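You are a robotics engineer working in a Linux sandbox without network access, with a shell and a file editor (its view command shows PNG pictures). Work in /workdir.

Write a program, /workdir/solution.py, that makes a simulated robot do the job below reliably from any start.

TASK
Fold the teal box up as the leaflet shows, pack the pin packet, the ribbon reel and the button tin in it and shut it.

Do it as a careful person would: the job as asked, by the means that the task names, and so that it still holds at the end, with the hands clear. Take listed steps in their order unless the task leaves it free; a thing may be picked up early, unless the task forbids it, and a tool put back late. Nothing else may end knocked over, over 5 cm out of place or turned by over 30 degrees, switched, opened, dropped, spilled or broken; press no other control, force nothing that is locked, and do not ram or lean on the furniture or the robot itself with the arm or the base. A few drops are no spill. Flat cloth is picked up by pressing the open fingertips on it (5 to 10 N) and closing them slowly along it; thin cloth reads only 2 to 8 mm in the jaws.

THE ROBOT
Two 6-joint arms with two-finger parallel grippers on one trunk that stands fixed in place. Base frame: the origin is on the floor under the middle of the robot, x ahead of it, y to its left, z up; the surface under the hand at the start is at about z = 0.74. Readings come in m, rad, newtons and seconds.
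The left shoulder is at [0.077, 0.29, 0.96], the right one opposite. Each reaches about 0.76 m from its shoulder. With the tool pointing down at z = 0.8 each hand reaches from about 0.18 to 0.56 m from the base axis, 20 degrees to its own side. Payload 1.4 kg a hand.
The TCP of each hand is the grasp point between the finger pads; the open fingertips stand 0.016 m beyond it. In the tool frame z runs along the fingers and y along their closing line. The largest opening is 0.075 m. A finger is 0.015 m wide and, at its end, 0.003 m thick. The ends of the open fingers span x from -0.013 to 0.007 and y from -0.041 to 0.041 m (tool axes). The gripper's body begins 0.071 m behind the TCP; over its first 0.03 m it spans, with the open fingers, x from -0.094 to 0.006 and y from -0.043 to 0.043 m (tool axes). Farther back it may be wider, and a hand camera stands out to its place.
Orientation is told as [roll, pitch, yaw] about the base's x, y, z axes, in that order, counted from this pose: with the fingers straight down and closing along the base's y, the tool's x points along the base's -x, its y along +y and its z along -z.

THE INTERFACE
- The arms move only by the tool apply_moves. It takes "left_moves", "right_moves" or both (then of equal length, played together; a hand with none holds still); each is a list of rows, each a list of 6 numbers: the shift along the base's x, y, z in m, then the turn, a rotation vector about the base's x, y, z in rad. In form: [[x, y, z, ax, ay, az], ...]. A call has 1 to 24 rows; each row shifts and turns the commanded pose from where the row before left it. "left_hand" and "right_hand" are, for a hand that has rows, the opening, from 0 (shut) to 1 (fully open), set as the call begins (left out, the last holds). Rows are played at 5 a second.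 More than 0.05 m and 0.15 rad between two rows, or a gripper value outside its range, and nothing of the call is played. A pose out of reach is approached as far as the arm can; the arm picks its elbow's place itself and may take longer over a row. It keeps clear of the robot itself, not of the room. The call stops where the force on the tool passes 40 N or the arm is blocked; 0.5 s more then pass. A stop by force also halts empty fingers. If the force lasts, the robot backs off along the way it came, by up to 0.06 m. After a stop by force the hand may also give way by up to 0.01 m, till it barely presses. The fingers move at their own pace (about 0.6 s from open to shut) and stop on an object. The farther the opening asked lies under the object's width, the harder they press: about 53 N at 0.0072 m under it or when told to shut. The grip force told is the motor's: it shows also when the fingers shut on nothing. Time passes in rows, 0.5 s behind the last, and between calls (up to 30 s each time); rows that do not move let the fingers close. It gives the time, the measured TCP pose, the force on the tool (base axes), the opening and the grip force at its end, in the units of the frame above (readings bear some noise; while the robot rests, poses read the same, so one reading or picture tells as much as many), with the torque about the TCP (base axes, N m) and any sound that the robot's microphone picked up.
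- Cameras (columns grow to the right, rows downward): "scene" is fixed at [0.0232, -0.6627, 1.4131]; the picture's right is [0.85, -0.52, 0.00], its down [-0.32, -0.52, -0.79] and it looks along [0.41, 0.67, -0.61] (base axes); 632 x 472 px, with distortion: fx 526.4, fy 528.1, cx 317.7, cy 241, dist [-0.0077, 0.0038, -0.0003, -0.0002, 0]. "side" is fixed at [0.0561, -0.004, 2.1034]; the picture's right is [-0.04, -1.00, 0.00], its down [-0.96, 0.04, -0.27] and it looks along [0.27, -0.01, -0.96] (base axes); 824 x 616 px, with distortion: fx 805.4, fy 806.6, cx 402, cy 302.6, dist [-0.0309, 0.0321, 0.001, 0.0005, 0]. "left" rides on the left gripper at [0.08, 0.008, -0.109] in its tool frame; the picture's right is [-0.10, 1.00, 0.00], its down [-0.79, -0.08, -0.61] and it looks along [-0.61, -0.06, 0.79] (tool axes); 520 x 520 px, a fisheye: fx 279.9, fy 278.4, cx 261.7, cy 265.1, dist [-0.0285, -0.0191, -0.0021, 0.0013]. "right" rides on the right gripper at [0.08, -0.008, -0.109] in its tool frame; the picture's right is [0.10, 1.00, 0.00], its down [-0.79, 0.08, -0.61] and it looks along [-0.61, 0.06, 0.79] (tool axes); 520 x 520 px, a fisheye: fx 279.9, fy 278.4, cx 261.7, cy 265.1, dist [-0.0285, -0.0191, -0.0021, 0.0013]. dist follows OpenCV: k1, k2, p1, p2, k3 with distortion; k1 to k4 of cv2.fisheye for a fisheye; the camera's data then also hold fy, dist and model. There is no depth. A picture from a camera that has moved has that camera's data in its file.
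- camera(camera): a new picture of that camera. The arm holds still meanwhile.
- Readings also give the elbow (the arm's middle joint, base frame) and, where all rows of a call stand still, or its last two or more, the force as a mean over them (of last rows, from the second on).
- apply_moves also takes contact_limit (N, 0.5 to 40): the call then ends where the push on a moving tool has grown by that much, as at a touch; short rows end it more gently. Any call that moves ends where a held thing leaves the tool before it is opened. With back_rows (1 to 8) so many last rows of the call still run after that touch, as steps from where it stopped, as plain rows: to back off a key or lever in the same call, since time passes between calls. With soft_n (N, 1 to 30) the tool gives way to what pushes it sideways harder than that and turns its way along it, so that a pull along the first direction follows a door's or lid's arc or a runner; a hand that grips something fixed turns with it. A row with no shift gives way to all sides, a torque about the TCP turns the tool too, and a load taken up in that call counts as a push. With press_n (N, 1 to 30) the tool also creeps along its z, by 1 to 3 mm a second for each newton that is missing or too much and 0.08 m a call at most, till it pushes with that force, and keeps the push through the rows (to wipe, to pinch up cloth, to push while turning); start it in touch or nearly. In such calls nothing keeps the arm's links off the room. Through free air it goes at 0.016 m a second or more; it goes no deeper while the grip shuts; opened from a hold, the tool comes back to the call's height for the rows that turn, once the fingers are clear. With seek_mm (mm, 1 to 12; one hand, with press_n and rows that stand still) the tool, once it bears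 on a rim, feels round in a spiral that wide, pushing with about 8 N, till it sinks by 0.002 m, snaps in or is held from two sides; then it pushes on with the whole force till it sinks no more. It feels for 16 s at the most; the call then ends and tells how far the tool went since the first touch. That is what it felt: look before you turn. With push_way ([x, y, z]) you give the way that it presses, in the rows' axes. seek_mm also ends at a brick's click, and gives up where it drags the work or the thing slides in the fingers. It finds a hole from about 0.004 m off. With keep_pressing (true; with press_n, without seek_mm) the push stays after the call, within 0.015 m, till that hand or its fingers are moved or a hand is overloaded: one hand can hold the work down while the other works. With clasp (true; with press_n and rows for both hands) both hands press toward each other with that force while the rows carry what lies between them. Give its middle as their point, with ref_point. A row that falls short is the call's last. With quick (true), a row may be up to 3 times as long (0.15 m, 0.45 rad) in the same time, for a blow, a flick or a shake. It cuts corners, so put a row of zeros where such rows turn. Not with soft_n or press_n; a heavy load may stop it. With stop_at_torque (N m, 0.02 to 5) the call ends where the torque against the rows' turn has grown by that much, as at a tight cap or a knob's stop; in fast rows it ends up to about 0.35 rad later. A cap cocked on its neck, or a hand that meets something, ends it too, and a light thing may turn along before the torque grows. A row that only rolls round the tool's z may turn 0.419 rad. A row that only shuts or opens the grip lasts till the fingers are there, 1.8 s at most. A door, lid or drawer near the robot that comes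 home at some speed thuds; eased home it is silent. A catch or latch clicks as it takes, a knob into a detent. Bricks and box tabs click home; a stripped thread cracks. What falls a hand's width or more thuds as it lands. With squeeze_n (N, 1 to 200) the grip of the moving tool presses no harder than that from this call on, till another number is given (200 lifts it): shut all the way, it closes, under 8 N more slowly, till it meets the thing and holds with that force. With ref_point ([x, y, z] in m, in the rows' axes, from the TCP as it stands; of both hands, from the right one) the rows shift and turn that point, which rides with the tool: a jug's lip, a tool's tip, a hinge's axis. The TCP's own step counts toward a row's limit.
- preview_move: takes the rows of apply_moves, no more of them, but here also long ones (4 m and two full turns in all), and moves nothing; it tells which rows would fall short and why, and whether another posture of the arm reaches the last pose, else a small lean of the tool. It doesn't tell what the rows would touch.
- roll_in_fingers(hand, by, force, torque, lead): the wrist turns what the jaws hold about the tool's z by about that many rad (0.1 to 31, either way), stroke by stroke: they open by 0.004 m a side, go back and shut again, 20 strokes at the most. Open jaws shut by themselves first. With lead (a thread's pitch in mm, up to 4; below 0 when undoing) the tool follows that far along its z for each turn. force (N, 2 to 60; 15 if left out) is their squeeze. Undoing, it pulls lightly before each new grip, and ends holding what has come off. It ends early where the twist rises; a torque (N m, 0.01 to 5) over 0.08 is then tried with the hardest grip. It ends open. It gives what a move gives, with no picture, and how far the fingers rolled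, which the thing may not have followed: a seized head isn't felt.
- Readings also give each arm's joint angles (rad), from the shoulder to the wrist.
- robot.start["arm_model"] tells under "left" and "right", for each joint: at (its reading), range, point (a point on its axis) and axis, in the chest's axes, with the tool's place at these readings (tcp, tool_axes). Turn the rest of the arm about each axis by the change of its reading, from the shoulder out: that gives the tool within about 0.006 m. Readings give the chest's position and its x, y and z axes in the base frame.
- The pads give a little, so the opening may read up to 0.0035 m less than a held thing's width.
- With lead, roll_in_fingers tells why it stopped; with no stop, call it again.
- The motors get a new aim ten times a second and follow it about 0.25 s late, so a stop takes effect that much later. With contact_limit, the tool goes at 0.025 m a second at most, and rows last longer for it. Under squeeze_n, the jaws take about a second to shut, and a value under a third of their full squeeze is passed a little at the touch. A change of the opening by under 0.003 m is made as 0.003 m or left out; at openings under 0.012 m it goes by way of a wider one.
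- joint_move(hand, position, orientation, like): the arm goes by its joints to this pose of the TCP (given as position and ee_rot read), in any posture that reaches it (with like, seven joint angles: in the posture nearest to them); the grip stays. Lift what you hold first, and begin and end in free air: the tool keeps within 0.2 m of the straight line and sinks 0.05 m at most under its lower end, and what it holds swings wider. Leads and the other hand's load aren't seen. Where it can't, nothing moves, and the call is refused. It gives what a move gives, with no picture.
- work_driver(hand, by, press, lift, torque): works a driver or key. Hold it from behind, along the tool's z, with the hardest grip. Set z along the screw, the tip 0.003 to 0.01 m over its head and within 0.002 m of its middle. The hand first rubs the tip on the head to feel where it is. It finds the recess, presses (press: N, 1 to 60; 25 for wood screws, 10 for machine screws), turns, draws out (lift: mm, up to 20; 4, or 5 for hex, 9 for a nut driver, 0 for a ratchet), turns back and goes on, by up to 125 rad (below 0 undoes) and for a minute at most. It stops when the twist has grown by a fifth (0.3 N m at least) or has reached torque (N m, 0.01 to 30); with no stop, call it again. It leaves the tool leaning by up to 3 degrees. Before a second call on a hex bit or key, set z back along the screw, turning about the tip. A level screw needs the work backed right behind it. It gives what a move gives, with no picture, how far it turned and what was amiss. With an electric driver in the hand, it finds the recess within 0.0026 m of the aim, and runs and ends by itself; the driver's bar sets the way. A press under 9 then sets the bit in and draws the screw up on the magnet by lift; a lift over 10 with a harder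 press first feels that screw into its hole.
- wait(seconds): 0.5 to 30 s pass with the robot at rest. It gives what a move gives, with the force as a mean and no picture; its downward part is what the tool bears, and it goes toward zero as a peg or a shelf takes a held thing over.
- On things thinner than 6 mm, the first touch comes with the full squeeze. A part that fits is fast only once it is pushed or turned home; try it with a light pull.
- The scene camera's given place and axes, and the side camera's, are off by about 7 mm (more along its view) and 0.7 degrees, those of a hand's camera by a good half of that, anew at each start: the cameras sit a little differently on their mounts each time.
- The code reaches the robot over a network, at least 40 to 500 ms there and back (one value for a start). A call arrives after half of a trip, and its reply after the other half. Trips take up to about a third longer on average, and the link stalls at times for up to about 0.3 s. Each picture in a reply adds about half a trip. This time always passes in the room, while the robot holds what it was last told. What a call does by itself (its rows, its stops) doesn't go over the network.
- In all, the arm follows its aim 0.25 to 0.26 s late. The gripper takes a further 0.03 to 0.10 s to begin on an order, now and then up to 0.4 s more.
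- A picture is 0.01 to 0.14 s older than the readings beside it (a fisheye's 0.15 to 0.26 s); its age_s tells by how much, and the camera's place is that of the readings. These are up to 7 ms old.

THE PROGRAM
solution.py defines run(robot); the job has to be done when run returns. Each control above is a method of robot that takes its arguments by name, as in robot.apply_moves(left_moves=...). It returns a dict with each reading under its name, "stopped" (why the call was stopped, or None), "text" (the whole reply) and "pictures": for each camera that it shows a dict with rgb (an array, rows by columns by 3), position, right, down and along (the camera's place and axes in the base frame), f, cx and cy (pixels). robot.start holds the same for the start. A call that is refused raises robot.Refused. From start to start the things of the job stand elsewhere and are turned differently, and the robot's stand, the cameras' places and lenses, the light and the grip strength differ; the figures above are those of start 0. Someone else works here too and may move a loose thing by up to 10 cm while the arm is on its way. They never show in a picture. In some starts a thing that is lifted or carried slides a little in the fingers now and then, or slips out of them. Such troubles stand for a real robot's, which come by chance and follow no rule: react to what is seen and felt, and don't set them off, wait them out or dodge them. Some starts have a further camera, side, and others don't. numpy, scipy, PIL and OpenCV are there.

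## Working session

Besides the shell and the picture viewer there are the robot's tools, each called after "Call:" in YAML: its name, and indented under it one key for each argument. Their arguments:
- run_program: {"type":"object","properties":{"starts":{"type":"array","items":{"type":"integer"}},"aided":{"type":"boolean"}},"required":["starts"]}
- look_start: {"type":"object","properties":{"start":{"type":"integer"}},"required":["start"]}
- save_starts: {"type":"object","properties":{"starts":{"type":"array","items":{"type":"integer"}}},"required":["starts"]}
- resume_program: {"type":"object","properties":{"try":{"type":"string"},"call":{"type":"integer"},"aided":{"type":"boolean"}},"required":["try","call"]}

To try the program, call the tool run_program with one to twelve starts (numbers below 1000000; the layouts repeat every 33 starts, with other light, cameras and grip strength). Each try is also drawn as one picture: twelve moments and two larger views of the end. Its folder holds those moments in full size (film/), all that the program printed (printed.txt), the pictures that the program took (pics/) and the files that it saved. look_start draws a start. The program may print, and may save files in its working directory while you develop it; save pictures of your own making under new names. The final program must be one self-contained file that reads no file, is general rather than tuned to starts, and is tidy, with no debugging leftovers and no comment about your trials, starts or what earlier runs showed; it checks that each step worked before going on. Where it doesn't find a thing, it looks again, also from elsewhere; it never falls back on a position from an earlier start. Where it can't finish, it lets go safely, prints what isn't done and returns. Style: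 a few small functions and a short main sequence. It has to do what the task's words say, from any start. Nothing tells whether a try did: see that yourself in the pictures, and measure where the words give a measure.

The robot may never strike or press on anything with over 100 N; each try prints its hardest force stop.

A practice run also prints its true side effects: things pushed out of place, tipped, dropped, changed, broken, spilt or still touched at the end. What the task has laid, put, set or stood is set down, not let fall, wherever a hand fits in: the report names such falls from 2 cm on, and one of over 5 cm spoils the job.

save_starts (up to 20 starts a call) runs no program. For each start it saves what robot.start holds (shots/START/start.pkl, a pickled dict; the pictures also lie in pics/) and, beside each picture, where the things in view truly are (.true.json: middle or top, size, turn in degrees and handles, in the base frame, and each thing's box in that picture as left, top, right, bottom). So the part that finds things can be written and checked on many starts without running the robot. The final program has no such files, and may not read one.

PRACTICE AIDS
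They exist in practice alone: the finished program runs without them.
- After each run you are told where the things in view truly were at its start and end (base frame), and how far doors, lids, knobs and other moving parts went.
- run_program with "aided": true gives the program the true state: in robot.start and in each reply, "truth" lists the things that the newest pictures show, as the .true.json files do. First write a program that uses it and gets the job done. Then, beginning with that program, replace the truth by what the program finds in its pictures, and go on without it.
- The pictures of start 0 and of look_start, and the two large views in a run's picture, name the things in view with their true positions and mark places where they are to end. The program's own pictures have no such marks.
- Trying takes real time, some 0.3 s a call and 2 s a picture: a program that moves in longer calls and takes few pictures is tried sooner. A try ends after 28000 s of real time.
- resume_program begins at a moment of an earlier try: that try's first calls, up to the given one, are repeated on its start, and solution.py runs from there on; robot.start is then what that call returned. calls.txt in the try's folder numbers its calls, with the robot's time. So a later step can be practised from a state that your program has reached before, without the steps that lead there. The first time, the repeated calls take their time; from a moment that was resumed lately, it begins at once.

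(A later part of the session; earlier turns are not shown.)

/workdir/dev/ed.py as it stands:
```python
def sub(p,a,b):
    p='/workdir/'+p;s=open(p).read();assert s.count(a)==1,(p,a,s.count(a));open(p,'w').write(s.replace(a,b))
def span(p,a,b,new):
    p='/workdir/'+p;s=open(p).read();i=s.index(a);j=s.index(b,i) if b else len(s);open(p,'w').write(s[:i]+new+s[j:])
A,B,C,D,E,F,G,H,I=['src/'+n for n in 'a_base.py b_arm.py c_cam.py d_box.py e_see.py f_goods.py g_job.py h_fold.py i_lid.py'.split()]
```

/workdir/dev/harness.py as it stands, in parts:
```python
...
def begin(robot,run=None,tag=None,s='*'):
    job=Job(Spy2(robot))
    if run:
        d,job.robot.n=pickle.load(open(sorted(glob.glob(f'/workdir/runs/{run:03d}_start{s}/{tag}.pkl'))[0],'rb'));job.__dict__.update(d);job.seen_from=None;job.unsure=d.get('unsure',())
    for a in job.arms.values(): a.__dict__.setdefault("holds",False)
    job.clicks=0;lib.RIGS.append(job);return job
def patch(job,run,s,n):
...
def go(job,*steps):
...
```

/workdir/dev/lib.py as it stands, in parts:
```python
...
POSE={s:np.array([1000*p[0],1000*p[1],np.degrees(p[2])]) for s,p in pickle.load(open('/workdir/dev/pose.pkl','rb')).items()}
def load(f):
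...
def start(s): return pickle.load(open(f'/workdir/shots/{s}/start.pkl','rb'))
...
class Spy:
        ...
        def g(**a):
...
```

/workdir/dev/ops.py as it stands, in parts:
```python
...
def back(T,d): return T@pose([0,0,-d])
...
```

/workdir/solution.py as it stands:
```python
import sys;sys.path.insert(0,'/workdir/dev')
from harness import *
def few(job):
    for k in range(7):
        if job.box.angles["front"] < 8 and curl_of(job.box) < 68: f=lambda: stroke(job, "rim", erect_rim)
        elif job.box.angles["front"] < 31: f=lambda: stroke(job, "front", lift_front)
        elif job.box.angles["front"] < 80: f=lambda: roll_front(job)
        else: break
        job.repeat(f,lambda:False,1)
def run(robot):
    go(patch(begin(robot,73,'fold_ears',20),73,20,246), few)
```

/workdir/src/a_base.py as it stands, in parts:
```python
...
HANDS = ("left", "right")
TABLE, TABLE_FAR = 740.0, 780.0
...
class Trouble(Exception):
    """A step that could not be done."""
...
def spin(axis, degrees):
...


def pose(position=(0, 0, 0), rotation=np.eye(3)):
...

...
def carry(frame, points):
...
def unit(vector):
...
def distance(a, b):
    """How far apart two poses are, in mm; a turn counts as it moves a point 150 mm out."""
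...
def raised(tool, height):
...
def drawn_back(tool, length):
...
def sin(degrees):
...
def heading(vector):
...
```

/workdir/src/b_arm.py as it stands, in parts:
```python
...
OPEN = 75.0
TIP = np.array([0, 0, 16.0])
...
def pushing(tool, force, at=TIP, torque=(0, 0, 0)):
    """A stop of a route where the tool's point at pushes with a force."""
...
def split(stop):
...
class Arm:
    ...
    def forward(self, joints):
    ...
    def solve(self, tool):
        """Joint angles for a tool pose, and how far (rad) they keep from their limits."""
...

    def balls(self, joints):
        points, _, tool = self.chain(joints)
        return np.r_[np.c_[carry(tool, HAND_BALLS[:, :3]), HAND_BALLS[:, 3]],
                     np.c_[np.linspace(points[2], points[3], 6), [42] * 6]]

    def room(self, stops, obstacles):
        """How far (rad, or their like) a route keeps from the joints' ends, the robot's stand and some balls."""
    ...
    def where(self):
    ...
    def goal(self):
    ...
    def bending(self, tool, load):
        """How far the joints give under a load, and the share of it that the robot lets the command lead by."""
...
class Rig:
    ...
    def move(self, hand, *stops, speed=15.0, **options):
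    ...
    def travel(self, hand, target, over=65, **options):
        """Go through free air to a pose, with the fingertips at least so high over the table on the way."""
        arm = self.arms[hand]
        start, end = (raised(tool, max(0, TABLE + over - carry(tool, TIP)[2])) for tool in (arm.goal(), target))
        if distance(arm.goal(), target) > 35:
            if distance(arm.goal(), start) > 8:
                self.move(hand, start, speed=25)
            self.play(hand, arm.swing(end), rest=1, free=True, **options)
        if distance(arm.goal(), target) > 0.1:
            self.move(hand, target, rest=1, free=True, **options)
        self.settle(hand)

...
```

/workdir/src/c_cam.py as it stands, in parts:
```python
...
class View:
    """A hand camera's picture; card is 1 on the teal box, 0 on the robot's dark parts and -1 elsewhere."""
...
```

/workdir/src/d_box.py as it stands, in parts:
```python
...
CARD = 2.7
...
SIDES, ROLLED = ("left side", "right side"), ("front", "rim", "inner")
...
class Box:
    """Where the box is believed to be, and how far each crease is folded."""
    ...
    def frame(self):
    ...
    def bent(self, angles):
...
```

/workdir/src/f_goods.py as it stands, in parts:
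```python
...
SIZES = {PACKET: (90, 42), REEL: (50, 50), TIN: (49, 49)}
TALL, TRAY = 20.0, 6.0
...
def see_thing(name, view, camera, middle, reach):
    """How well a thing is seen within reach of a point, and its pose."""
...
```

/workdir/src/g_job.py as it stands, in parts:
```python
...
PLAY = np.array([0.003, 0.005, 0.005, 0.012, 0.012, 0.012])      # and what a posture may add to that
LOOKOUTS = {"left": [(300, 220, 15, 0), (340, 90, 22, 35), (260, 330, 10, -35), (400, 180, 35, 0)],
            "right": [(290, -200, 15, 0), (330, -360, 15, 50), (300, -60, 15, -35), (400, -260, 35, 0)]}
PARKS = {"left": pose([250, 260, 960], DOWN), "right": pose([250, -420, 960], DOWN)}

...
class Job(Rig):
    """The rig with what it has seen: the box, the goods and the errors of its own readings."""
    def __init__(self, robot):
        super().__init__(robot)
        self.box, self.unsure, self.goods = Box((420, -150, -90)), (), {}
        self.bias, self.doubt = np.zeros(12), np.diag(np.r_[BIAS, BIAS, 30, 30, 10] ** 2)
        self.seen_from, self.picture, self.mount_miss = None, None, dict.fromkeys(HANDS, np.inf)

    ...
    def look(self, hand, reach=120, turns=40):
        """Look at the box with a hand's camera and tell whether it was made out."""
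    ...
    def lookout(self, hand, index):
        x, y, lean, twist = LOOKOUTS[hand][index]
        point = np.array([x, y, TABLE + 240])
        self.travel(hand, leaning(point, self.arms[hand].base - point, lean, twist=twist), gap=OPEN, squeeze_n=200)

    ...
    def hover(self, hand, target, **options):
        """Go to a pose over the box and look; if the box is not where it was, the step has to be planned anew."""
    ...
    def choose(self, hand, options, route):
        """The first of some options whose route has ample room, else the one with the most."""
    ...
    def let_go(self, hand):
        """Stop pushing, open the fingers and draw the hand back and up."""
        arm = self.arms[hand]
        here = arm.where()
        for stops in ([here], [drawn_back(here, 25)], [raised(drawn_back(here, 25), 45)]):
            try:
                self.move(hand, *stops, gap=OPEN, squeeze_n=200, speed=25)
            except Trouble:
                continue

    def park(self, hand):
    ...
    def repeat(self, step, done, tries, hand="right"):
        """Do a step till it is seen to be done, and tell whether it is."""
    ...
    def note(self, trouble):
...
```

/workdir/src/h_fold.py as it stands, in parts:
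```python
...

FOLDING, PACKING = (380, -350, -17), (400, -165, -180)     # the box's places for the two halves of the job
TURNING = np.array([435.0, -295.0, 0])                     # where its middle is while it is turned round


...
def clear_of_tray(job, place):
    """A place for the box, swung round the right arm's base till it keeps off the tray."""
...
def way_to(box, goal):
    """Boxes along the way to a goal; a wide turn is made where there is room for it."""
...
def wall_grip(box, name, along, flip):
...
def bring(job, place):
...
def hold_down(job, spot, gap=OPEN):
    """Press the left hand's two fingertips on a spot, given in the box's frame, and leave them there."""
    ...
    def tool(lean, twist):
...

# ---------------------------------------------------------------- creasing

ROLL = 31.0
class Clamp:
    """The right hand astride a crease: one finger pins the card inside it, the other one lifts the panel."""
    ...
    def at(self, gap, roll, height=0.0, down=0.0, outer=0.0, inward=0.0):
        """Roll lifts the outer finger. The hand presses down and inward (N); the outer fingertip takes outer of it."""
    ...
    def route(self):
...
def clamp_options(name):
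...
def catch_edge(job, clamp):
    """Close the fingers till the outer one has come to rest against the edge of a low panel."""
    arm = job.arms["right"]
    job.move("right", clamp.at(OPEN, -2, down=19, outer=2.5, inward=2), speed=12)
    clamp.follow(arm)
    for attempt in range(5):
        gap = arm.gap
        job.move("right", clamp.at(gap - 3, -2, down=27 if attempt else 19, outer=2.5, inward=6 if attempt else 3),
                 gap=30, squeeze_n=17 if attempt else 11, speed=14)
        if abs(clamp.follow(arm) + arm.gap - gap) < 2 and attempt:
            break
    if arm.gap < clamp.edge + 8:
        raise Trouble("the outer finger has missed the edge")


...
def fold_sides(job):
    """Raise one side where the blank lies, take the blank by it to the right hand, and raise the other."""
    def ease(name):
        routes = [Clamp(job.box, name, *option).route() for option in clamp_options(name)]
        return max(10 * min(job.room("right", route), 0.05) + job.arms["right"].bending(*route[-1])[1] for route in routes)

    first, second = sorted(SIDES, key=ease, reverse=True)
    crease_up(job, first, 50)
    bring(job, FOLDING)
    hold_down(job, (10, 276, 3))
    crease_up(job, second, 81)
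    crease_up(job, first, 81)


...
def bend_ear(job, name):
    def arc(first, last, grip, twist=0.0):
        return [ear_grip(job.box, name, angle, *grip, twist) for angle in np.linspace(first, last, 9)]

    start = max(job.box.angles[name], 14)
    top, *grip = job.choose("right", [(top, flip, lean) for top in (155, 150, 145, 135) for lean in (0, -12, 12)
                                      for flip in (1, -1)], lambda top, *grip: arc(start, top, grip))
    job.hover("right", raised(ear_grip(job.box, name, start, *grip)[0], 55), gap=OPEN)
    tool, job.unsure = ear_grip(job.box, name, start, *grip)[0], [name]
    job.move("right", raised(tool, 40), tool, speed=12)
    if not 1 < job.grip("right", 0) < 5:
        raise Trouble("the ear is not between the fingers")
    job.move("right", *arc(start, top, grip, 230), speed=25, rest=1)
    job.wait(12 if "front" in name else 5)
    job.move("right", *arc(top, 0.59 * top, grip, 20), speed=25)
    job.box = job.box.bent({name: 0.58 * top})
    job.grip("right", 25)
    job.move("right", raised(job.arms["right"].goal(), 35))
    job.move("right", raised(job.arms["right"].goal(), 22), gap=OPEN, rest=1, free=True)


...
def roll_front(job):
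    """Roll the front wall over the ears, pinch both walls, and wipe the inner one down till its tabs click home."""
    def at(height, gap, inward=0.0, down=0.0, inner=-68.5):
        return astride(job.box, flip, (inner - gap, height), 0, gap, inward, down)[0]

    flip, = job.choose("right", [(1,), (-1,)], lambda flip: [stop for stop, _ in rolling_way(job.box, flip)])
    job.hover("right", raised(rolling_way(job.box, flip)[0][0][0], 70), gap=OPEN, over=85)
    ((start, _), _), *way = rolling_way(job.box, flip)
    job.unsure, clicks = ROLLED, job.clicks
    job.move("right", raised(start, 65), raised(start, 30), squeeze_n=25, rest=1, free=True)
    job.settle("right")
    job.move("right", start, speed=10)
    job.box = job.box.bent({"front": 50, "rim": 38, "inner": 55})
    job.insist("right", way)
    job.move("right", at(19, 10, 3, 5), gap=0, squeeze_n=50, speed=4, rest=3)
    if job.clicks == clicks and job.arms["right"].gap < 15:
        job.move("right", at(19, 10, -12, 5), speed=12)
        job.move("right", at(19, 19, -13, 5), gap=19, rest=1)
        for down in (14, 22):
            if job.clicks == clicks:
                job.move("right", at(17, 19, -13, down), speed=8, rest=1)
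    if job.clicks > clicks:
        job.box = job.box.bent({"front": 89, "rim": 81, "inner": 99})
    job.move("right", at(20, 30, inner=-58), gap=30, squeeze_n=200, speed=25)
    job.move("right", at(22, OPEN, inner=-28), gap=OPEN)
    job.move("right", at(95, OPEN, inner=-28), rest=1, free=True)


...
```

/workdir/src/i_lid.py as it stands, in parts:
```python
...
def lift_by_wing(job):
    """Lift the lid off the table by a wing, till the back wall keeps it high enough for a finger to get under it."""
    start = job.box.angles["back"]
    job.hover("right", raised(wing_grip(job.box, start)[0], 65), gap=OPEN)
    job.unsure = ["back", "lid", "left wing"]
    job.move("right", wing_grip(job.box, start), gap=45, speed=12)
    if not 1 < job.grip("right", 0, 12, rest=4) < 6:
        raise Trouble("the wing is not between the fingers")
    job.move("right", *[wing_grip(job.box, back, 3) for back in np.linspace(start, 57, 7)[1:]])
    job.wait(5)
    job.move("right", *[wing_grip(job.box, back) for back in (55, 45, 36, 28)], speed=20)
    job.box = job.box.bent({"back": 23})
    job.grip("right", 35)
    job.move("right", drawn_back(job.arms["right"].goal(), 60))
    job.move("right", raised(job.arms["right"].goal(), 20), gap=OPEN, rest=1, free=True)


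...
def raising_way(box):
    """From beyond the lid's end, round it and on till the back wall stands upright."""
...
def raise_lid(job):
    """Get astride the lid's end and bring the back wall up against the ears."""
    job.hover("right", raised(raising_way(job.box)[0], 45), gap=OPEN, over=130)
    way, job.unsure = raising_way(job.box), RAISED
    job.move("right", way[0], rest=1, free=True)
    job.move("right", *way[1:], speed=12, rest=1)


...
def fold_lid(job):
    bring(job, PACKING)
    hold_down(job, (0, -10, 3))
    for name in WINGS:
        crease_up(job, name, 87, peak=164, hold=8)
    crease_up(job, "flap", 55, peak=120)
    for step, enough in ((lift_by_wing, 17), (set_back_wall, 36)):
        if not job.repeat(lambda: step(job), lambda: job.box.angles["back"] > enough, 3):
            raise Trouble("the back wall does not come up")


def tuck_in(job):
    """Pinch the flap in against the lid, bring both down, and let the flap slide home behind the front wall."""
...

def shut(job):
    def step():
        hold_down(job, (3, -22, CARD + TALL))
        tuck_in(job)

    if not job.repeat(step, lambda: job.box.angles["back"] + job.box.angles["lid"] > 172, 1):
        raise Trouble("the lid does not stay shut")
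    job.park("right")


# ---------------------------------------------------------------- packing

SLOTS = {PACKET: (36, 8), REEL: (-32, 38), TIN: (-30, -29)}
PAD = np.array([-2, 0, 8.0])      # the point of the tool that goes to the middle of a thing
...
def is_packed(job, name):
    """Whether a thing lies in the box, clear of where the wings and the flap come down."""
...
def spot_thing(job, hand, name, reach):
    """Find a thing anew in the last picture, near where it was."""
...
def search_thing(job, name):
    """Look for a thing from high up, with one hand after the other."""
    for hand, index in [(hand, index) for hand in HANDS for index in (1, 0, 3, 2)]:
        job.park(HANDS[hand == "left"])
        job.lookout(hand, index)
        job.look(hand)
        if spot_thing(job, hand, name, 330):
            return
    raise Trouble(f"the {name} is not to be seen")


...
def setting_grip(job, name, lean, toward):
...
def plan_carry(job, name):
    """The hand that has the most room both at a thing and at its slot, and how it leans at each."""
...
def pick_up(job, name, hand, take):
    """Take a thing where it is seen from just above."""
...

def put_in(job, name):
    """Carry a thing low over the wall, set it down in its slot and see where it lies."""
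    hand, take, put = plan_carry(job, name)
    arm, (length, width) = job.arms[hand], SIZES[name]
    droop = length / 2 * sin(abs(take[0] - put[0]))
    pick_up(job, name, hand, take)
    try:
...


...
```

```bash
cd /workdir; cat src/c_cam.py; cat dev/lib.py; ls dev
```

```text
# ---------------------------------------------------------------- cameras

class View:
    """A hand camera's picture; card is 1 on the teal box, 0 on the robot's dark parts and -1 elsewhere."""

    def __init__(self, picture):
        self.lens, self.rgb = picture, np.asarray(picture["rgb"])
        self.colour = cv2.GaussianBlur(self.rgb.astype(np.float32), (0, 0), 0.6)
        grey = np.median(self.colour[455:500, 225:295], axis=(0, 1))   # the gripper's body
        self.colour *= grey.mean() / grey
        red, green, blue = np.moveaxis(self.colour, -1, 0)
        self.teal = (green + blue - 2 * red) / (red + green + blue + 30)
        dull = (np.abs(self.teal - 0.01) < 0.12) & (self.colour.max(-1) < 1.9 * grey.mean() + 10)
        square = np.ones((5, 5), np.uint8)
        self.blind = cv2.dilate(cv2.morphologyEx(dull.astype(np.uint8), cv2.MORPH_OPEN, square), square)
        self.card = np.where(self.teal > 0.14, 1, self.blind - 1.0).astype(np.float32)

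    def project(self, points, camera):
        """Pixels of points, for a camera's pose (x right, y down, z along the view)."""
        lens, k = self.lens, self.lens["dist"]
        x, y, z = np.moveaxis(carry(inverse(camera), points), -1, 0)
        radius = np.maximum(np.hypot(x, y), 1e-9)
        angle = np.arctan2(radius, z)
        scale = angle * np.polyval([k[3], k[2], k[1], k[0], 1], np.minimum(angle ** 2, 2.5)) / radius
        return np.stack([lens["f"] * x * scale + lens["cx"], lens["fy"] * y * scale + lens["cy"]], -1)

    def across(self, points, tangents, camera):
        """Pixels of points on an edge, and the edge's normals in the picture."""
        pixels = self.project(points, camera)
        along = unit(self.project(points + 0.5 * tangents, camera) - pixels)
        return pixels, np.c_[along[:, 1], -along[:, 0]]

    def sample(self, image, pixels):
        if image.ndim == 3:
            return np.stack([self.sample(image[..., k], pixels) for k in range(3)], -1)
        return map_coordinates(image, [pixels[..., 1], pixels[..., 0]], order=1)


def peaks(strength, offsets):
    """Place and height of the highest peak in each row."""
    best, rows = np.clip(strength.argmax(1), 1, strength.shape[1] - 2), np.arange(len(strength))
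    a, b, c = (strength[rows, best + k] for k in (-1, 0, 1))
    shift = np.clip(0.5 * (a - c) / np.minimum(a - 2 * b + c, -1e-3), -1, 1)
    return offsets[best] + shift * (offsets[1] - offsets[0]), b


def finger_edges():
    """Points and tangents of the open fingers' outline as the hand's camera sees it, in the tool frame."""
    lines = [[(6, 40.3, 15), (6, 44.7, -10)], [(6, 46.4, -15), (6, 60.8, -50)], [(6, 37.9, 15.5), (6, 39.5, 15.5)],
             [(-6.5, 37.5, 14), (-18.7, 37.5, 0)], [(-18.7, 37.5, 0), (-34.8, 37.5, -25)]]
    points, tangents = [], []
    for a, b in np.concatenate([lines, np.array(lines) * [1, -1, 1]]):
        count = 3 + int(np.linalg.norm(b - a) / 2.5)
        points += list(np.linspace(a, b, count))
        tangents += [unit(b - a)] * count
    return np.array(points), np.array(tangents)


def find_mount(view, name):
    """The pose of a hand's camera in its tool frame, from the open fingers in its picture."""
    s = 1 if name == "right" else -1
    axes = np.array([[0.0975 * s, 0.9952, 0], [-0.787, 0.0771 * s, -0.6121], [-0.6092, 0.0596 * s, 0.7908]]).T
    built, shift = pose([80, -8 * s, -109], turn(turn_of(axes))), np.zeros(6)
    points, tangents = finger_edges()
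    for reach in (14, 10, 7, 5, 3, 2, 2):
        pixels, normals = view.across(points, tangents, nudged(built, shift))
        offsets = np.arange(-reach - 0.5, reach + 0.6, 0.5)
        colours = view.sample(view.colour, pixels[:, None] + normals[:, None] * offsets[:, None])
        change = colours[:, 2:] - colours[:, :-2]
        offset, height = peaks(np.linalg.norm(change - 0.7 * change.mean(-1, keepdims=True), axis=-1), offsets[1:-1])
        found, normals = pixels + normals * offset[:, None], normals * (height > 4)[:, None]
        fit = least_squares(lambda x: np.r_[((view.project(points, nudged(built, x)) - found) * normals).sum(1),
                                            x[:3] / 4, x[3:] / 0.005],
                            shift, loss="soft_l1", f_scale=0.5, x_scale=[1, 1, 1, 0.01, 0.01, 0.01])
        shift = fit.x
    return nudged(built, shift), np.mean(np.minimum(np.abs(fit.fun[:-6]), 2) + (height <= 4))

import glob,os
exec(compile(''.join(open(f).read() for f in sorted(glob.glob('/workdir/src/[a-x]_*.py'))),'lib','exec'))
import json,pickle
np.set_printoptions(precision=1,suppress=True,linewidth=220)
POSE={s:np.array([1000*p[0],1000*p[1],np.degrees(p[2])]) for s,p in pickle.load(open('/workdir/dev/pose.pkl','rb')).items()}
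def load(f):
    c=json.load(open(f.replace('.png','.json')));c['rgb']=cv2.imread(f)[...,::-1];return c
def start(s): return pickle.load(open(f'/workdir/shots/{s}/start.pkl','rb'))
def overlay(box,view,camera,k=2):
    im=cv2.resize(view.rgb[...,::-1],None,fx=k,fy=k,interpolation=cv2.INTER_CUBIC)
    _,_,px,n=box_edges(box,view,camera);cl=teal_ends(view,px,n,1.5)[1]
    for p,c in zip(px,cl): cv2.circle(im,tuple(int(round((v+.5)*k-.5)) for v in p),1,(0,0,255) if c else (0,255,255),-1)
    return im
NAMES={'inner wall':'inner','wall top':'rim','front wall':'front','back wall':'back','left lid wing':'left wing','right lid wing':'right wing','lid flap':'flap'}
def truth(reply):
    T=reply.get('truth') or []
    T=T['things'] if isinstance(T,dict) else T
    a={};pl=None;oth={}
    for t in T:
        n=t['name']
        if n=='teal box': pl=np.array([1000*t['centre'][0],1000*t['centre'][1],t['yaw'],1000*t['centre'][2],t['tilt']])
        elif 'now' in t: n=n[9:];a[NAMES.get(n,n)]=t['now'];oth[NAMES.get(n,n)]=t
        else: oth[n]=t
    return pl,a,oth
SH={'front':'F','rim':'Rim','inner':'In','back':'B','lid':'Lid','flap':'Fl','left side':'LS','right side':'RS','left front ear':'LF','right front ear':'RF','left back ear':'LB','right back ear':'RB','left wing':'LW','right wing':'RW'}
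def fmt(a): return ' '.join(f'{SH[n]}{a[n]:.0f}' for n in HINGES if n in a and abs(a[n])>1.5)
def tell(rig,tag,h=None,F=None):
    pl,a,_=truth(rig.reply);s=f'{tag}: t{rig.reply["t"]:.0f} {pl} {fmt(a)}'
    if h:
        arm=rig.arms[h];F=np.eye(4) if F is None else F
        s+=f' | tip {carry(inverse(F)@arm.where(),[0,0,16])} f {F[:3,:3].T@arm.force} gap {arm.gap:.1f}'
    print(s)
def hand(F,point,z,y,at=(0,0,16)):
    z=unit(z);y=unit(np.asarray(y,float)-z*(z@y));R=np.c_[np.cross(y,z),y,z]
    return F@pose(np.asarray(point,float)-R@at,R)
def calib(rig,h,box,hinges={}):
    arm=rig.arms[h];v=View(rig.picture(h));q=arm.joints+arm.error
    b,x,n,d=fit_box(box,v,lambda x:arm.forward(q+x)@arm.mount,[0.04]*6 if not arm.error.any() else [0.008]*6,[0.01]*3,hinges)
    w=arm.where();arm.error=arm.error+x;print('calib',h,n,1000*arm.error,carry(arm.where(),[0,0,16])-carry(w,[0,0,16]))
    return b
def save(rig,name='state.pkl',**k):
    pickle.dump((rig.arms,k),open(name,'wb'))
def tbox(rig,box,guess={},place=None):
    pl,a,_=truth(rig.reply);return Box(pl[:3] if pl is not None else box.place if place is None else place,{**box.angles,**guess,**a})
RIGS=[]
def look(rig,h): rig.picture(h)
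def best(arm,f):
    "flip with the easier wrist"
    c=[]
    for sg in (1,-1):
        q,m=arm.solve(f(sg),np.r_[arm.joints[:3],0,0,0] if 0 else arm.joints);c.append((m>1,abs(q[5]),sg))
    return min(c)[2]
def pinch(P,p,psi,sg):
    a=np.array([np.sin(np.radians(psi)),np.cos(np.radians(psi)),0])
    return hand(P,[p[0],p[1],0],-a,Z*sg)
import re
class Spy:
    "numbers the calls, prints odd replies"
    def __init__(s,robot,n=0): s.r=robot;s.n=n;s.start=robot.start;s.Refused=robot.Refused;s.seen=set()
    def __getattr__(s,k):
        f=getattr(s.r,k)
        def g(**a):
            out=f(**a);s.n+=1;s.last=out
            for l in out['text'].split('\n'):
                if not re.match(r'(t|left_[\w ]+|right_[\w ]+|chest \w+|truth|taken): ',l) and k!='camera':
                    key=re.sub(r'[-\d.]+','',l)
                    if 'joints allow' in l: continue
                    if key not in s.seen or 'short' in l or 'measured' in l: print(f'[{s.n}]',l[:330])
                    s.seen.add(key)
            return out
        return g
def mark(rig,tag,**k):
    n=rig.robot.n;d={a:b for a,b in rig.__dict__.items() if a not in('robot','reply')}
    pickle.dump((d,k,n),open(f'{tag}.pkl','wb'));print(f'mark {tag}: call {n}')
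def again(robot,run,tag):
    d,k,n=pickle.load(open(sorted(glob.glob(f'/workdir/runs/{run:03d}_*/{tag}.pkl'))[0],'rb'))
    rig=Rig.__new__(Rig);rig.__dict__.update(d);rig.robot=Spy(robot,n);RIGS.append(rig);return rig,k

def zof(rig,n):
    t=truth(rig.reply)[2].get(n);return None if t is None else round(1000*t['centre'][2]-741.5,1)
__pycache__
avg.py
avg2.py
blank.npy
cam.py
clash.py
dry.py
dry2.py
ed.py
fing.pkl
fing.py
flatfit.py
fr.py
geo.py
harness.py
kin.py
kp.py
lf.sh
lg.sh
lib.py
ls.sh
ops.py
ov.py
plan.py
pose.pkl
prev.py
prev2.py
prevrows.pkl
reach.py
rect.pkl
reg.py
sheet.py
show.sh
sidefirst.py
summ.py
t1.py
t10.py
t11.py
t2.py
t3.py
t4.py
t5.py
t6.py
t7.py
t8.py
t9.py
trays.pkl
trays.py
```

```bash
cd /workdir/dev; cat > t12.py <<'E'
# goods scores in the survey pictures of a run
from lib import *
import sys
run,s=sys.argv[1:3];d=f'/workdir/runs/{run}_start{s}'
T={t['name']:t for t in json.load(open(f'/workdir/shots/{int(s)%33}/pics/000_scene.true.json'))['things']} if 0 else None
looks=sorted(int(f.split('look')[-1][:-4]) for f in glob.glob(d+'/look*.pkl'))
pics=sorted(glob.glob(d+'/pics/*_left.png')+glob.glob(d+'/pics/*_right.png'));pics=[p for p in pics if '000_' not in p]
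ims=[]
for n,p in list(zip(looks,pics))[2:6]:
    hand,before,q,mount,err,box,pl,an=pickle.load(open(f'{d}/look{n}.pkl','rb'))
    if hand!='left': break
    arm=Arm(hand,start(0));v=View(load(p));cam=arm.forward(q+err)@mount
    print(n,[(name[:3],round(float(r[0]),2),r[1][:2,3].round()) for name in SIZES for r in [see_thing(name,v,cam,np.array([470,100,TABLE+16]),300)]])
    ims.append(v.rgb[...,::-1])
cv2.imwrite('/workdir/view/o.png',np.hstack(ims))
E
python3 t12.py 073 25; ls ../shots/25 ../shots/25/pics; python3 - <<'E'
import json,glob
for f in glob.glob('/workdir/shots/25/pics/*scene*.true.json'):
    T=json.load(open(f));T=T['things'] if isinstance(T,dict) else T
    print([(t['name'],t['centre']) for t in T if 'teal' not in t['name']])
E
```

```text
13 [('pin', 0.44, array([691.,  16.])), ('rib', 0.87, array([701.,  10.])), ('but', 0.83, array([698.,  88.]))]
17 [('pin', 0.43, array([695.,  14.])), ('rib', 0.9, array([700.,  14.])), ('but', 0.83, array([697.,  91.]))]
22 [('pin', 0.48, array([685.,  21.])), ('rib', 0.84, array([699.,  11.])), ('but', 0.79, array([697.,  89.]))]
26 [('pin', 0.41, array([690.,  15.])), ('rib', 0.91, array([701.,  11.])), ('but', 0.86, array([699.,  89.]))]
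../shots/25:
pics
start.pkl

../shots/25/pics:
000_left.json
000_left.png
000_left.true.json
000_right.json
000_right.png
000_right.true.json
000_scene.json
000_scene.png
000_scene.true.json
000_side.json
000_side.png
000_side.true.json
[('pin packet', [0.715, -0.06, 0.756]), ('ribbon reel', [0.699, 0.014, 0.756]), ('button tin', [0.697, 0.09, 0.756])]
```

View /workdir/view/o.png

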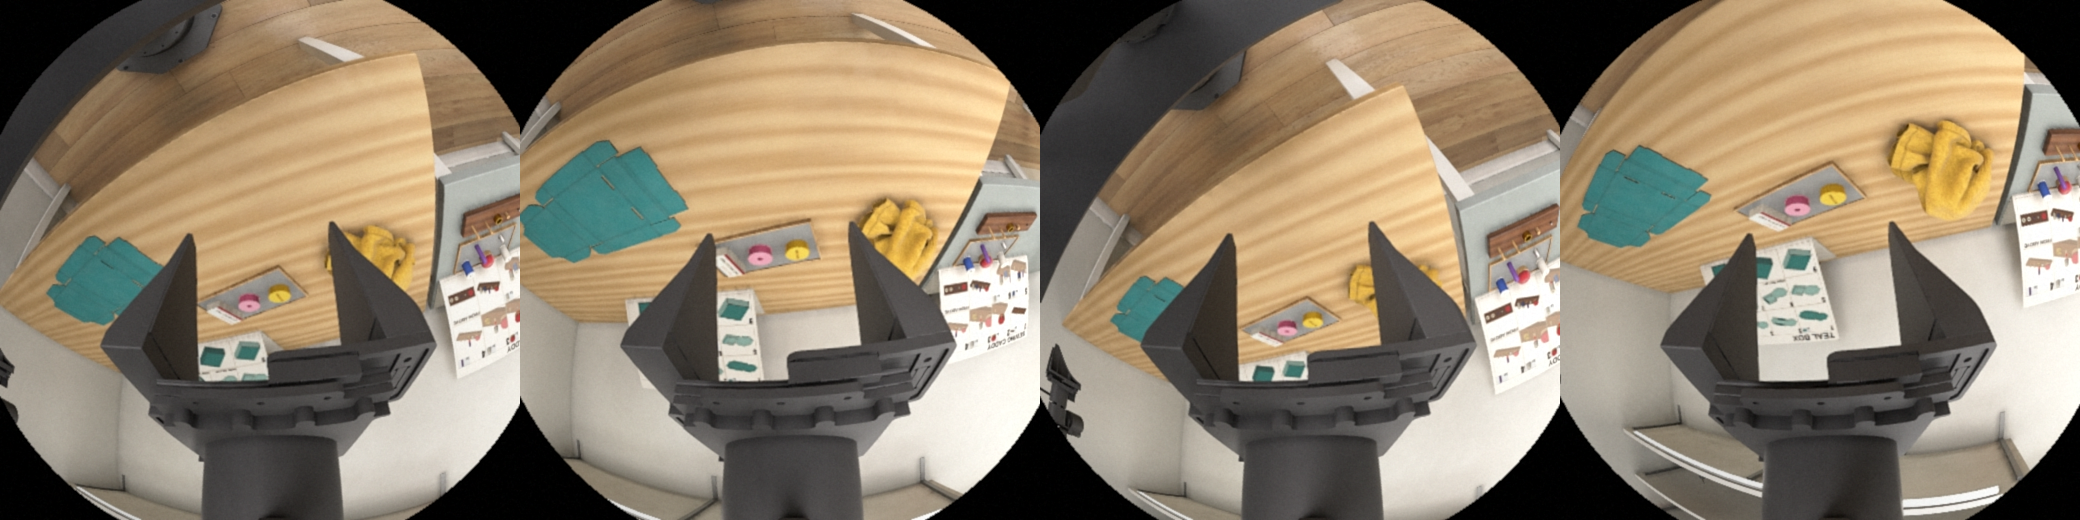

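```bash
cd /workdir; grep -B6 -A3 "would meet" runs/07*/log.txt | cut -c1-210 | head -40; cat dev/dry2.py
```

```text
runs/073_start26/log.txt-  m457 put_in r tip[-33.  39.  63.] off[-1.  1.  2.] g48 f[-2.  1.  0.] [ 234. -480.  163.] F37 Rim46 In38 B40 LS84 LF91 LB92 LW90 RS84 RF89 RB87
runs/073_start26/log.txt-  m458 put_in r tip[-26.  38.   2.] off[ 6. -0. -3.] g48 f[ 0. -3. 10.] [ 218. -497.  161.] F29 Rim43 In36 B40 LS84 LF91 LB92 RS84 RF89 RB87
runs/073_start26/log.txt-  m459 put_in r tip[-22.  38.   2.] off[10. -0. -2.] g57 f[ 0. -2. 11.] [ 218. -497.  161.] F29 Rim43 In36 B40 LS84 LF91 LB92 RS84 RF89 RB87
runs/073_start26/log.txt-  m460 put_in r tip[-29.  41.  81.] off[-7.  4.  4.] g57 f[-1.  0. -2.] [ 218. -497.  161.] F29 Rim43 In36 B40 LS84 LF91 LB92 RS84 RF89 RB87
runs/073_start26/log.txt-  m461 put_in r tip[-25.  40. 131.] off[-3.  3.  4.] g75 f[ 1.  0. -0.] [ 218. -497.  161.] F29 Rim43 In36 B40 LS84 LF91 LB92 RS84 RF89 RB87
runs/073_start26/log.txt-L462 t1006 r s0.07 [ 327. -339. -182.] d[109.5 158.4  17.2] F34 Rim37 In41 B46 Lid2 Fl29 LS85 LF91 LB91 LW91 RS85 RF90 RB87 RW97 | In41/36 Rim37/43 F34/29 B46/40
runs/073_start26/log.txt:[463] right hand out of reach, approached as far as the arm can: row 15 (row 15: the arm would meet the other arm; short by 0.012 m and 0.0 rad)
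runs/073_start26/log.txt-  TROUBLE a move was cut short: out of reach
runs/073_start26/log.txt:[464] right hand out of reach, approached as far as the arm can: row 1 (row 1: the arm would meet the other arm; short by 0.031 m and 0.035 rad)
runs/073_start26/log.txt-  TROUBLE a move was cut short: out of reach
runs/073_start26/log.txt:[465] right hand out of reach, approached as far as the arm can: row 1 (row 1: the arm would meet the other arm; short by 0.032 m and 0.017 rad)
runs/073_start26/log.txt-  TROUBLE a move was cut short: out of reach
runs/073_start26/log.txt:[466] right hand out of reach, approached as far as the arm can: row 1 (row 1: the arm would meet the other arm; short by 0.033 m and 0.017 rad)
runs/073_start26/log.txt-  TROUBLE a move was cut short: out of reach
runs/073_start26/log.txt:[467] right hand out of reach, approached as far as the arm can: row 1 (row 1: the arm would meet the other arm; short by 0.031 m and 0.017 rad)
runs/073_start26/log.txt-  TROUBLE a move was cut short: out of reach
runs/073_start26/log.txt-FAILED the button tin could not be packed
"dry run with a robot that just follows and a box that obeys: python3 dev/dry2.py starts..."
import sys,os,runpy;sys.path.insert(0,'/workdir/dev')
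from harness import *
import harness
TR=pickle.load(open('/workdir/dev/trays.pkl','rb'))
class Fake:
    Refused=RuntimeError
    def __init__(s,n): s.start=start(n);s.t=0;s.n=n;s.g={h:75 for h in HANDS}
    def reply(s):
        out={'t':s.t,'stopped':None,'text':'','truth':[]}
        for h,a in lib.RIGS[-1].arms.items():
            T=a.forward(a.aim);out[h+'_position']=T[:3,3]/1000;out[h+'_ee_rot']=Rotation.from_matrix(T[:3,:3]@DOWN).as_euler('xyz')
            out[h+'_finger_gap']=s.g[h]/1000;out[h+'_wrist_force']=np.zeros(3)
        return out
    def apply_moves(s,**k):
        for h in HANDS:
            if h+'_hand' in k: s.g[h]=66 if k[h+'_hand']==0.4 and k.get('squeeze_n',200)<20 else max(75*k[h+'_hand'],HELD[0])
        s.t+=0.2*len(k.get('left_moves') or k['right_moves'])+1;return s.reply()
    def wait(s,seconds): s.t+=seconds;return s.reply()
HELD=[2.5]
def flook(job,hand,*a,**k):
    if not hasattr(job,'f'): job.f=1;job.box=Box(POSE[S]);job.box.place[2]=(job.box.place[2]+290)%360-290;job.goods={n:pose(TR[S][n][0],spin(Z,TR[S][n][1])) for n in SIZES}
    job.unsure=();job.seen_from=hand;job.reply['t']+=1;return True
Job.look=flook;Job.shoot=lambda j,h:None;lib.spot_thing=lambda *a:True
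_pu=lib.plan_carry
def pc(job,name):
    p=_pu(job,name);HELD[0]=SIZES[name][1];OUT.append(f'{p[0][0]}{p[1][0]}>{p[2][0]}/{p[2][1]}');return p
lib.plan_carry=pc
_sh=lib.hold_down
def hd(*a): HELD[0]=2.5;_sh(*a)
lib.hold_down=hd
lib.find_goods=lambda job:None
row=Arm.row;low={}
def spyrow(a,T,load):
    q=a.solve(T)[0];o=[b for b in lib.RIGS[-1].arms.values() if b is not a][0];B=a.balls(q)
    new=[a.room([T],np.array([[0,0,0,1.]])),clearance(B,o.balls(o.aim)),(B[:10,2]-B[:10,3]).min()-TABLE];low['v']=np.minimum(low.get('v',999),new)
    if os.environ.get('V') and (new[1]<32 or new[0]<0.03 or new[2]<10): log('LOW',a.name,np.array(new)*[100,1,1],(100*q).round())
    return row(a,T,load)
Arm.row=spyrow
def st(job,tag): v=low.pop('v',[0,0,0]);OUT.append(f'{tag[-5:]}:{v[0]:.2f}/{v[1]:.0f}/{v[2]:.0f}')
harness.stage=st;os.chdir('/tmp');Job.note=lambda job,t:OUT.append(f'<{t}>')
for S in map(int,sys.argv[1:]):
    OUT=[];HELD[0]=2.5;open('log.txt','w');low.clear();print(S,end=' ');runpy.run_path('/workdir/solution.py')['run'](Fake(S));print('   ',*OUT[1:16])
```

```bash
cd /workdir/dev; python3 - <<'E'
from ed import *
# reach helper
sub(B,'''    def balls(self, joints):''','''    def in_reach(self, tool):
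        """A pose in free air, drawn in toward the arm's base if it lies too far out."""
        toward = unit((self.base - tool[:3, 3]) * (X + Y))
        return next((near for length in range(0, 100, 8) if self.solve(near := pose(length * toward) @ tool)[1] > 0), tool)

    def balls(self, joints):''')
sub(B,'''        start, end = (raised(tool, max(0, TABLE + over - carry(tool, TIP)[2])) for tool in (arm.goal(), target))
''','''        target = arm.in_reach(target)
        start, end = (arm.in_reach(raised(tool, max(0, TABLE + over - carry(tool, TIP)[2]))) for tool in (arm.goal(), target))
''')
sub(G,'''LOOKOUTS = {"left": [(300, 220, 15, 0), (340, 90, 22, 35), (260, 330, 10, -35), (400, 180, 35, 0)],
            "right": [(290, -200, 15, 0), (330, -360, 15, 50), (300, -60, 15, -35), (400, -260, 35, 0)]}
''','''# Places to look from: the fingertips' x, y and height, and the hand's lean and twist.
LOOKOUTS = {"left": [(300, 220, 240, 15, 0), (340, 90, 240, 22, 35), (570, 40, 190, 35, 0), (580, 240, 190, 35, 0),
                     (260, 330, 240, 10, -35), (400, 180, 240, 35, 0)],
            "right": [(290, -200, 240, 15, 0), (330, -360, 240, 15, 50), (300, -60, 240, 15, -35), (400, -260, 240, 35, 0),
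                      (570, -90, 190, 35, 0)]}
''')
sub(G,'''        x, y, lean, twist = LOOKOUTS[hand][index]
        point = np.array([x, y, TABLE + 240])
''','''        x, y, height, lean, twist = LOOKOUTS[hand][index]
        point = np.array([x, y, TABLE + height])
''')
sub(G,'''        self.seen_from, self.picture, self.mount_miss''','''        self.station = None      # where the box is to be worked on, and the spot by which it is held down there
        self.seen_from, self.picture, self.mount_miss''')
sub(G,'''[raised(drawn_back(here, 25), 45)]):''','''[arm.in_reach(raised(drawn_back(here, 25), 45))]):''')
# station
sub(H,'''FOLDING, PACKING = (380, -350, -17), (400, -165, -180)     # the box's places for the two halves of the job
TURNING = np.array([435.0, -295.0, 0])                     # where its middle is while it is turned round
''','''# The box's places for the two halves of the job, each with the spot by which the left hand holds it down.
FOLDING, PACKING = ((380, -350, -17), (10, 276, 3)), ((400, -165, -180), (0, -10, 3))
TURNING = np.array([435.0, -295.0, 0])      # where its middle is while it is turned round
''')
sub(H,'''# ---------------------------------------------------------------- creasing
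''','''def steady(job):
    """See to it that the box is at its station and held down there."""
    if job.station:
        (place, spot), arm = job.station, job.arms["left"]
        off = np.linalg.norm((carry(arm.where(), TIP) - carry(job.box.frame(), spot))[:2])
        strayed = distance(job.box.frame(), clear_of_tray(job, place).frame()) > 48
        if strayed or not arm.load.any():
            bring(job, place)
        if strayed or not arm.load.any() or off > 26:
            hold_down(job, spot)


# ---------------------------------------------------------------- creasing
''')
sub(H,'''    arm = job.arms["right"]
    option = job.choose("right", clamp_options(name)''','''    steady(job)
    arm = job.arms["right"]
    option = job.choose("right", clamp_options(name)''')
sub(H,'''    bring(job, FOLDING)
    hold_down(job, (10, 276, 3))
''','''    job.station = FOLDING
''')
sub(H,'''    start = max(job.box.angles[name], 14)
''','''    steady(job)
    start = max(job.box.angles[name], 14)
''')
sub(H,'''    flip, = job.choose("right", [(1,), (-1,)]''','''    steady(job)
    flip, = job.choose("right", [(1,), (-1,)]''')
sub(H,'''        job.move("right", at(19, 10, -12, 5), speed=12)
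        job.move("right", at(19, 19, -13, 5), gap=19, rest=1)
        for down in (14, 22):
            if job.clicks == clicks:
                job.move("right", at(17, 19, -13, down), speed=8, rest=1)
''','''        job.move("right", at(19, 10, -10, 5), speed=12)
        job.move("right", at(19, 19, -11, 5), gap=19, rest=1)
        for outward, down in ((11, 14), (13, 22)):
            if job.clicks == clicks:
                job.move("right", at(17, 19, -outward, down), speed=8, rest=1)
''')
sub(I,'''    bring(job, PACKING)
    hold_down(job, (0, -10, 3))
''','''    job.station = PACKING
''')
sub(I,'''    start = job.box.angles["back"]
''','''    steady(job)
    start = job.box.angles["back"]
''')
sub(I,'''    job.hover("right", raised(raising_way(job.box)[0], 45)''','''    steady(job)
    job.hover("right", raised(raising_way(job.box)[0], 45)''')
span(I,'def shut(job):','# ---------------------------------------------------------------- packing','''def shut(job):
    job.station = PACKING[0], (3, -22, CARD + TALL)
    if not job.repeat(lambda: tuck_in(job), lambda: job.box.angles["back"] + job.box.angles["lid"] > 172, 1):
        raise Trouble("the lid does not stay shut")


''')
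sub(I,'''for hand in HANDS for index in (1, 0, 3, 2)]:''','''for hand in HANDS for index in range(len(LOOKOUTS[hand]))]:''')
span(I,'def put_in(job, name):',None,'''def over_slot(job, name, hand, put, height):
    """Bring a held thing over its slot, look at the box once more, and tell the grip that sets it down."""
    for extra in (0, 70, 0, 0):
        before = job.box.frame()
        job.travel(hand, raised(setting_grip(job, name, *put), height + extra))
        if job.look(hand) and not extra and distance(before, job.box.frame()) < 25:
            slot = setting_grip(job, name, *put)
            if job.room(hand, [slot]) > -0.02:
                return slot
    raise Trouble("the box is not where the hand can fill it")


def set_down(job, name, hand, grip, droop):
    """Lower a held thing till it stands, let go of it and see where it lies."""
    arm = job.arms[hand]
    try:
        if arm.gap > SIZES[name][1] - 6:
            job.travel(hand, raised(grip, 55 + droop))
            job.move(hand, raised(grip, 8 + droop), grip, pushing(raised(grip, -2), -(3 + droop / 4) * Z), speed=8, rest=1)
    finally:
        job.goods[name] = pose(carry(arm.where(), PAD), spin(Z, heading(arm.where()[:3, 1]) + 90))
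        job.grip(hand, SIZES[name][1] + 7)
        job.move(hand, raised(arm.where(), 6), arm.in_reach(raised(arm.where(), 75)), speed=15)
        job.move(hand, arm.in_reach(raised(arm.goal(), 50)), gap=OPEN, rest=1, free=True)
        job.look(hand)
        if not spot_thing(job, hand, name, 150):
            search_thing(job, name)


def put_in(job, name):
    """Carry a thing low over the wall into its slot; where that can't be done, it is put back."""
    hand, take, put = plan_carry(job, name)
    arm, droop = job.arms[hand], SIZES[name][0] / 2 * sin(abs(take[0] - put[0]))
    pick_up(job, name, hand, take)
    grip = arm.goal()
    try:
        job.move(hand, raised(grip, 54 + droop), speed=12)
        grip = over_slot(job, name, hand, put, 57 + droop)
    finally:
        set_down(job, name, hand, grip, droop)


def pack(job):
    for name in list(SLOTS) * 2:
        for _ in range(5):
            if not is_packed(job, name):
                try:
                    if job.arms["left"].load.any():
                        job.let_go("left")
                    if distance(job.box.frame(), clear_of_tray(job, PACKING[0]).frame()) > 60:
                        bring(job, PACKING[0])
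                    put_in(job, name)
                except Trouble as trouble:
                    job.note(trouble)
        if not is_packed(job, name):
            raise Trouble(f"the {name} could not be packed")
''')
open('/workdir/src/j_main.py','w').write('''

# ---------------------------------------------------------------- the job

STEPS = {"finding the box and the goods": survey, "folding the side walls": fold_sides, "folding the ears": fold_ears,
         "locking the front wall": fold_front, "folding the back wall and the lid": fold_lid, "packing": pack,
         "shutting the box": shut}


def attempt(job, step, tries):
    """Do a step, anew if it fails, and tell whether it was done."""
    for _ in range(tries):
        try:
            step(job)
            return True
        except (Trouble, job.robot.Refused) as trouble:
            job.note(trouble)
            for hand in HANDS:
                job.let_go(hand)
    return False


def run(robot):
    job = Job(robot)
    for index, step in enumerate(STEPS.values()):
        if not attempt(job, step, 2):
            print("Not done:", ", ".join(list(STEPS)[index:]))
            break
    for hand in HANDS:
        attempt(job, lambda job: job.park(hand), 2)
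''')
sub('dev/harness.py','    job.clicks=0;','    job.__dict__.setdefault("station",None)\n    job.clicks=0;')
open('/workdir/solution.py','w').write('''import sys;sys.path.insert(0,'/workdir/dev')
from harness import *
def run(robot):
    go(begin(robot),survey,fold_sides,fold_ears,fold_front,fold_lid,pack,shut)
''')
E
sed -n '/^def fold_sides/,/^# ---/p' ../src/h_fold.py; time python3 dry2.py 3 25 20 2>&1 | cut -c1-420
```

```text
def fold_sides(job):
    """Raise one side where the blank lies, take the blank by it to the right hand, and raise the other."""
    def ease(name):
        routes = [Clamp(job.box, name, *option).route() for option in clamp_options(name)]
        return max(10 * min(job.room("right", route), 0.05) + job.arms["right"].bending(*route[-1])[1] for route in routes)

    first, second = sorted(SIDES, key=ease, reverse=True)
    crease_up(job, first, 50)
    job.station = FOLDING
    crease_up(job, second, 81)
    crease_up(job, first, 81)


# ---------------------------------------------------------------- ears and front wall
3 FAILED Trouble('the left side does not stay folded')
t67 RS68
    <the box is out of reach> <the box is out of reach> <the box is out of reach> <the box is out of reach> <the box is out of reach> <the box is out of reach> <the box could not be brought into reach> <the box is out of reach> <the box is out of reach> <the box is out of reach> <the box is out of reach> <the box is out of reach> <the box is out of reach> <the box could not be brought into reach> <the box is out of r
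25 FAILED Trouble("the front wall's tabs do not catch")
t798 F50 Rim38 In55 LS90 LF90 LB90 RS90 RF90 RB90
    sides:0.06/153/17 _ears:0.25/41/71
20 FAILED Trouble("the front wall's tabs do not catch")
t798 F50 Rim38 In55 LS90 LF90 LB90 RS90 RF90 RB90
    sides:0.05/153/17 _ears:0.19/41/87
real	0m14.939s
user	0m14.625s
sys	0m0.351s
```

```bash
cd /workdir/dev; python3 - <<'E'
from ed import *
sub('dev/dry2.py',"out={'t':s.t,'stopped':None,'text':'','truth':[]}","out={'t':s.t,'stopped':None,'text':'click' if s.g['right']<5 else '','truth':[]}")
sub('dev/dry2.py',"print('   ',*OUT[1:16])","print('   ',*list(dict.fromkeys(OUT))[1:16])")
E
cat > t13.py <<'E'
from lib import *
import sys
TR=pickle.load(open('/workdir/dev/trays.pkl','rb'))
class R: pass
for S in range(33):
    r=R();r.start=start(S);job=Job(r);job.box=Box(POSE[S]);job.box.place[2]=(job.box.place[2]+290)%360-290
    job.goods={n:pose(TR[S][n][0],spin(Z,TR[S][n][1])) for n in SIZES}
    job.arms['left'].joints=job.arms['left'].solve(PARKS['left'])[0]
    goal=clear_of_tray(job,FOLDING[0]);out=[]
    for name in SIDES:
        routes=[Clamp(job.box,name,*o).route() for o in clamp_options(name)]
        e=max(10*min(job.room("right",route),0.05)+job.arms["right"].bending(*route[-1])[1] for route in routes)
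        box=job.box.bent({name:60});best=0
        for along in (0,-25,25):
            for flip in (1,-1):
                k=0
                for b in way_to(box,goal):
                    t=wall_grip(b,name,along,flip)
                    if job.room('right',[t,raised(t,50)])<0.04: break
                    k+=1
                best=max(best,k)
        t=wall_grip(box,name,0,1)
        out.append(f'{name[0]} ease{e:.2f} drag{best}/{len(way_to(box,goal))} r{np.linalg.norm(t[:2,3]-[60,-300]):.0f}')
    print(S,job.box.place.round(),*out)
E
python3 t13.py
```

```text
0 [ 394. -150. -110.] l ease1.34 drag20/20 r433 r ease1.50 drag20/20 r311
1 [ 384.  -97. -163.] l ease1.13 drag27/27 r468 r ease1.50 drag27/27 r298
2 [ 409. -320. -157.] l ease1.22 drag22/22 r430 r ease1.50 drag22/22 r273
3 [ 321.  -55. -145.] l ease1.12 drag27/27 r445 r ease1.37 drag0/27 r271
4 [ 327.  -17. -184.] l ease1.37 drag16/33 r450 r ease0.04 drag0/33 r340
5 [ 446. -124. -153.] l ease0.28 drag0/24 r512 r ease1.50 drag24/24 r336
6 [ 363.  -99. -133.] l ease1.14 drag24/24 r450 r ease1.50 drag24/24 r279
7 [ 491. -204. -110.] l ease1.38 drag0/19 r495 r ease1.50 drag19/19 r401
8 [ 409. -145.  -89.] l ease1.50 drag19/19 r424 r ease1.50 drag19/19 r356
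9 [ 437. -236. -101.] l ease1.50 drag17/17 r421 r ease1.50 drag17/17 r361
10 [ 398.  -86. -161.] l ease1.10 drag0/28 r486 r ease1.50 drag28/28 r315
11 [ 444. -252. -183.] l ease1.11 drag26/26 r474 r ease1.50 drag26/26 r301
12 [ 449. -177. -171.] l ease1.07 drag0/25 r495 r ease1.50 drag25/25 r321
13 [ 430. -197. -156.] l ease1.10 drag5/21 r471 r ease1.50 drag21/21 r297
14 [ 461. -164. -135.] l ease1.12 drag0/21 r504 r ease1.50 drag21/21 r346
15 [ 416. -252. -115.] l ease1.48 drag16/16 r413 r ease1.50 drag16/16 r320
16 [ 434. -272. -168.] l ease1.11 drag24/24 r462 r ease1.50 drag24/24 r288
17 [ 517. -194. -197.] l ease-0.57 drag0/28 r547 r ease1.28 drag8/28 r396
18 [ 439. -100.  -83.] l ease1.50 drag21/21 r467 r ease1.50 drag21/21 r406
19 [ 330. -127. -188.] l ease1.36 drag28/28 r392 r ease0.62 drag0/28 r260
20 [ 443. -150. -183.] l ease1.13 drag0/26 r493 r ease1.50 drag26/26 r333
21 [ 384. -256. -112.] l ease1.50 drag16/16 r378 r ease1.50 drag16/16 r293
22 [ 415. -106. -101.] l ease1.35 drag21/21 r465 r ease1.50 drag21/21 r355
23 [ 401.  -87. -178.] l ease1.18 drag29/29 r480 r ease1.50 drag10/29 r329
24 [ 421.  -31. -115.] l ease0.99 drag0/26 r529 r ease1.50 drag26/26 r375
25 [ 494. -261. -172.] l ease-1.59 drag0/25 r524 r ease1.50 drag25/25 r348
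26 [ 429. -182.  -87.] l ease1.50 drag16/16 r418 r ease1.50 drag16/16 r375
27 [ 443. -191. -180.] l ease1.12 drag0/26 r484 r ease1.50 drag26/26 r315
28 [ 460. -143.  -94.] l ease1.50 drag20/20 r474 r ease1.50 drag20/20 r401
29 [ 435. -153. -122.] l ease1.23 drag2/20 r476 r ease1.50 drag20/20 r337
30 [ 408.  -23. -117.] l ease1.00 drag0/27 r527 r ease1.50 drag27/27 r366
31 [ 437. -122. -164.] l ease1.05 drag0/26 r504 r ease1.50 drag26/26 r331
32 [ 392. -139. -171.] l ease1.15 drag26/26 r454 r ease1.50 drag26/26 r286
```

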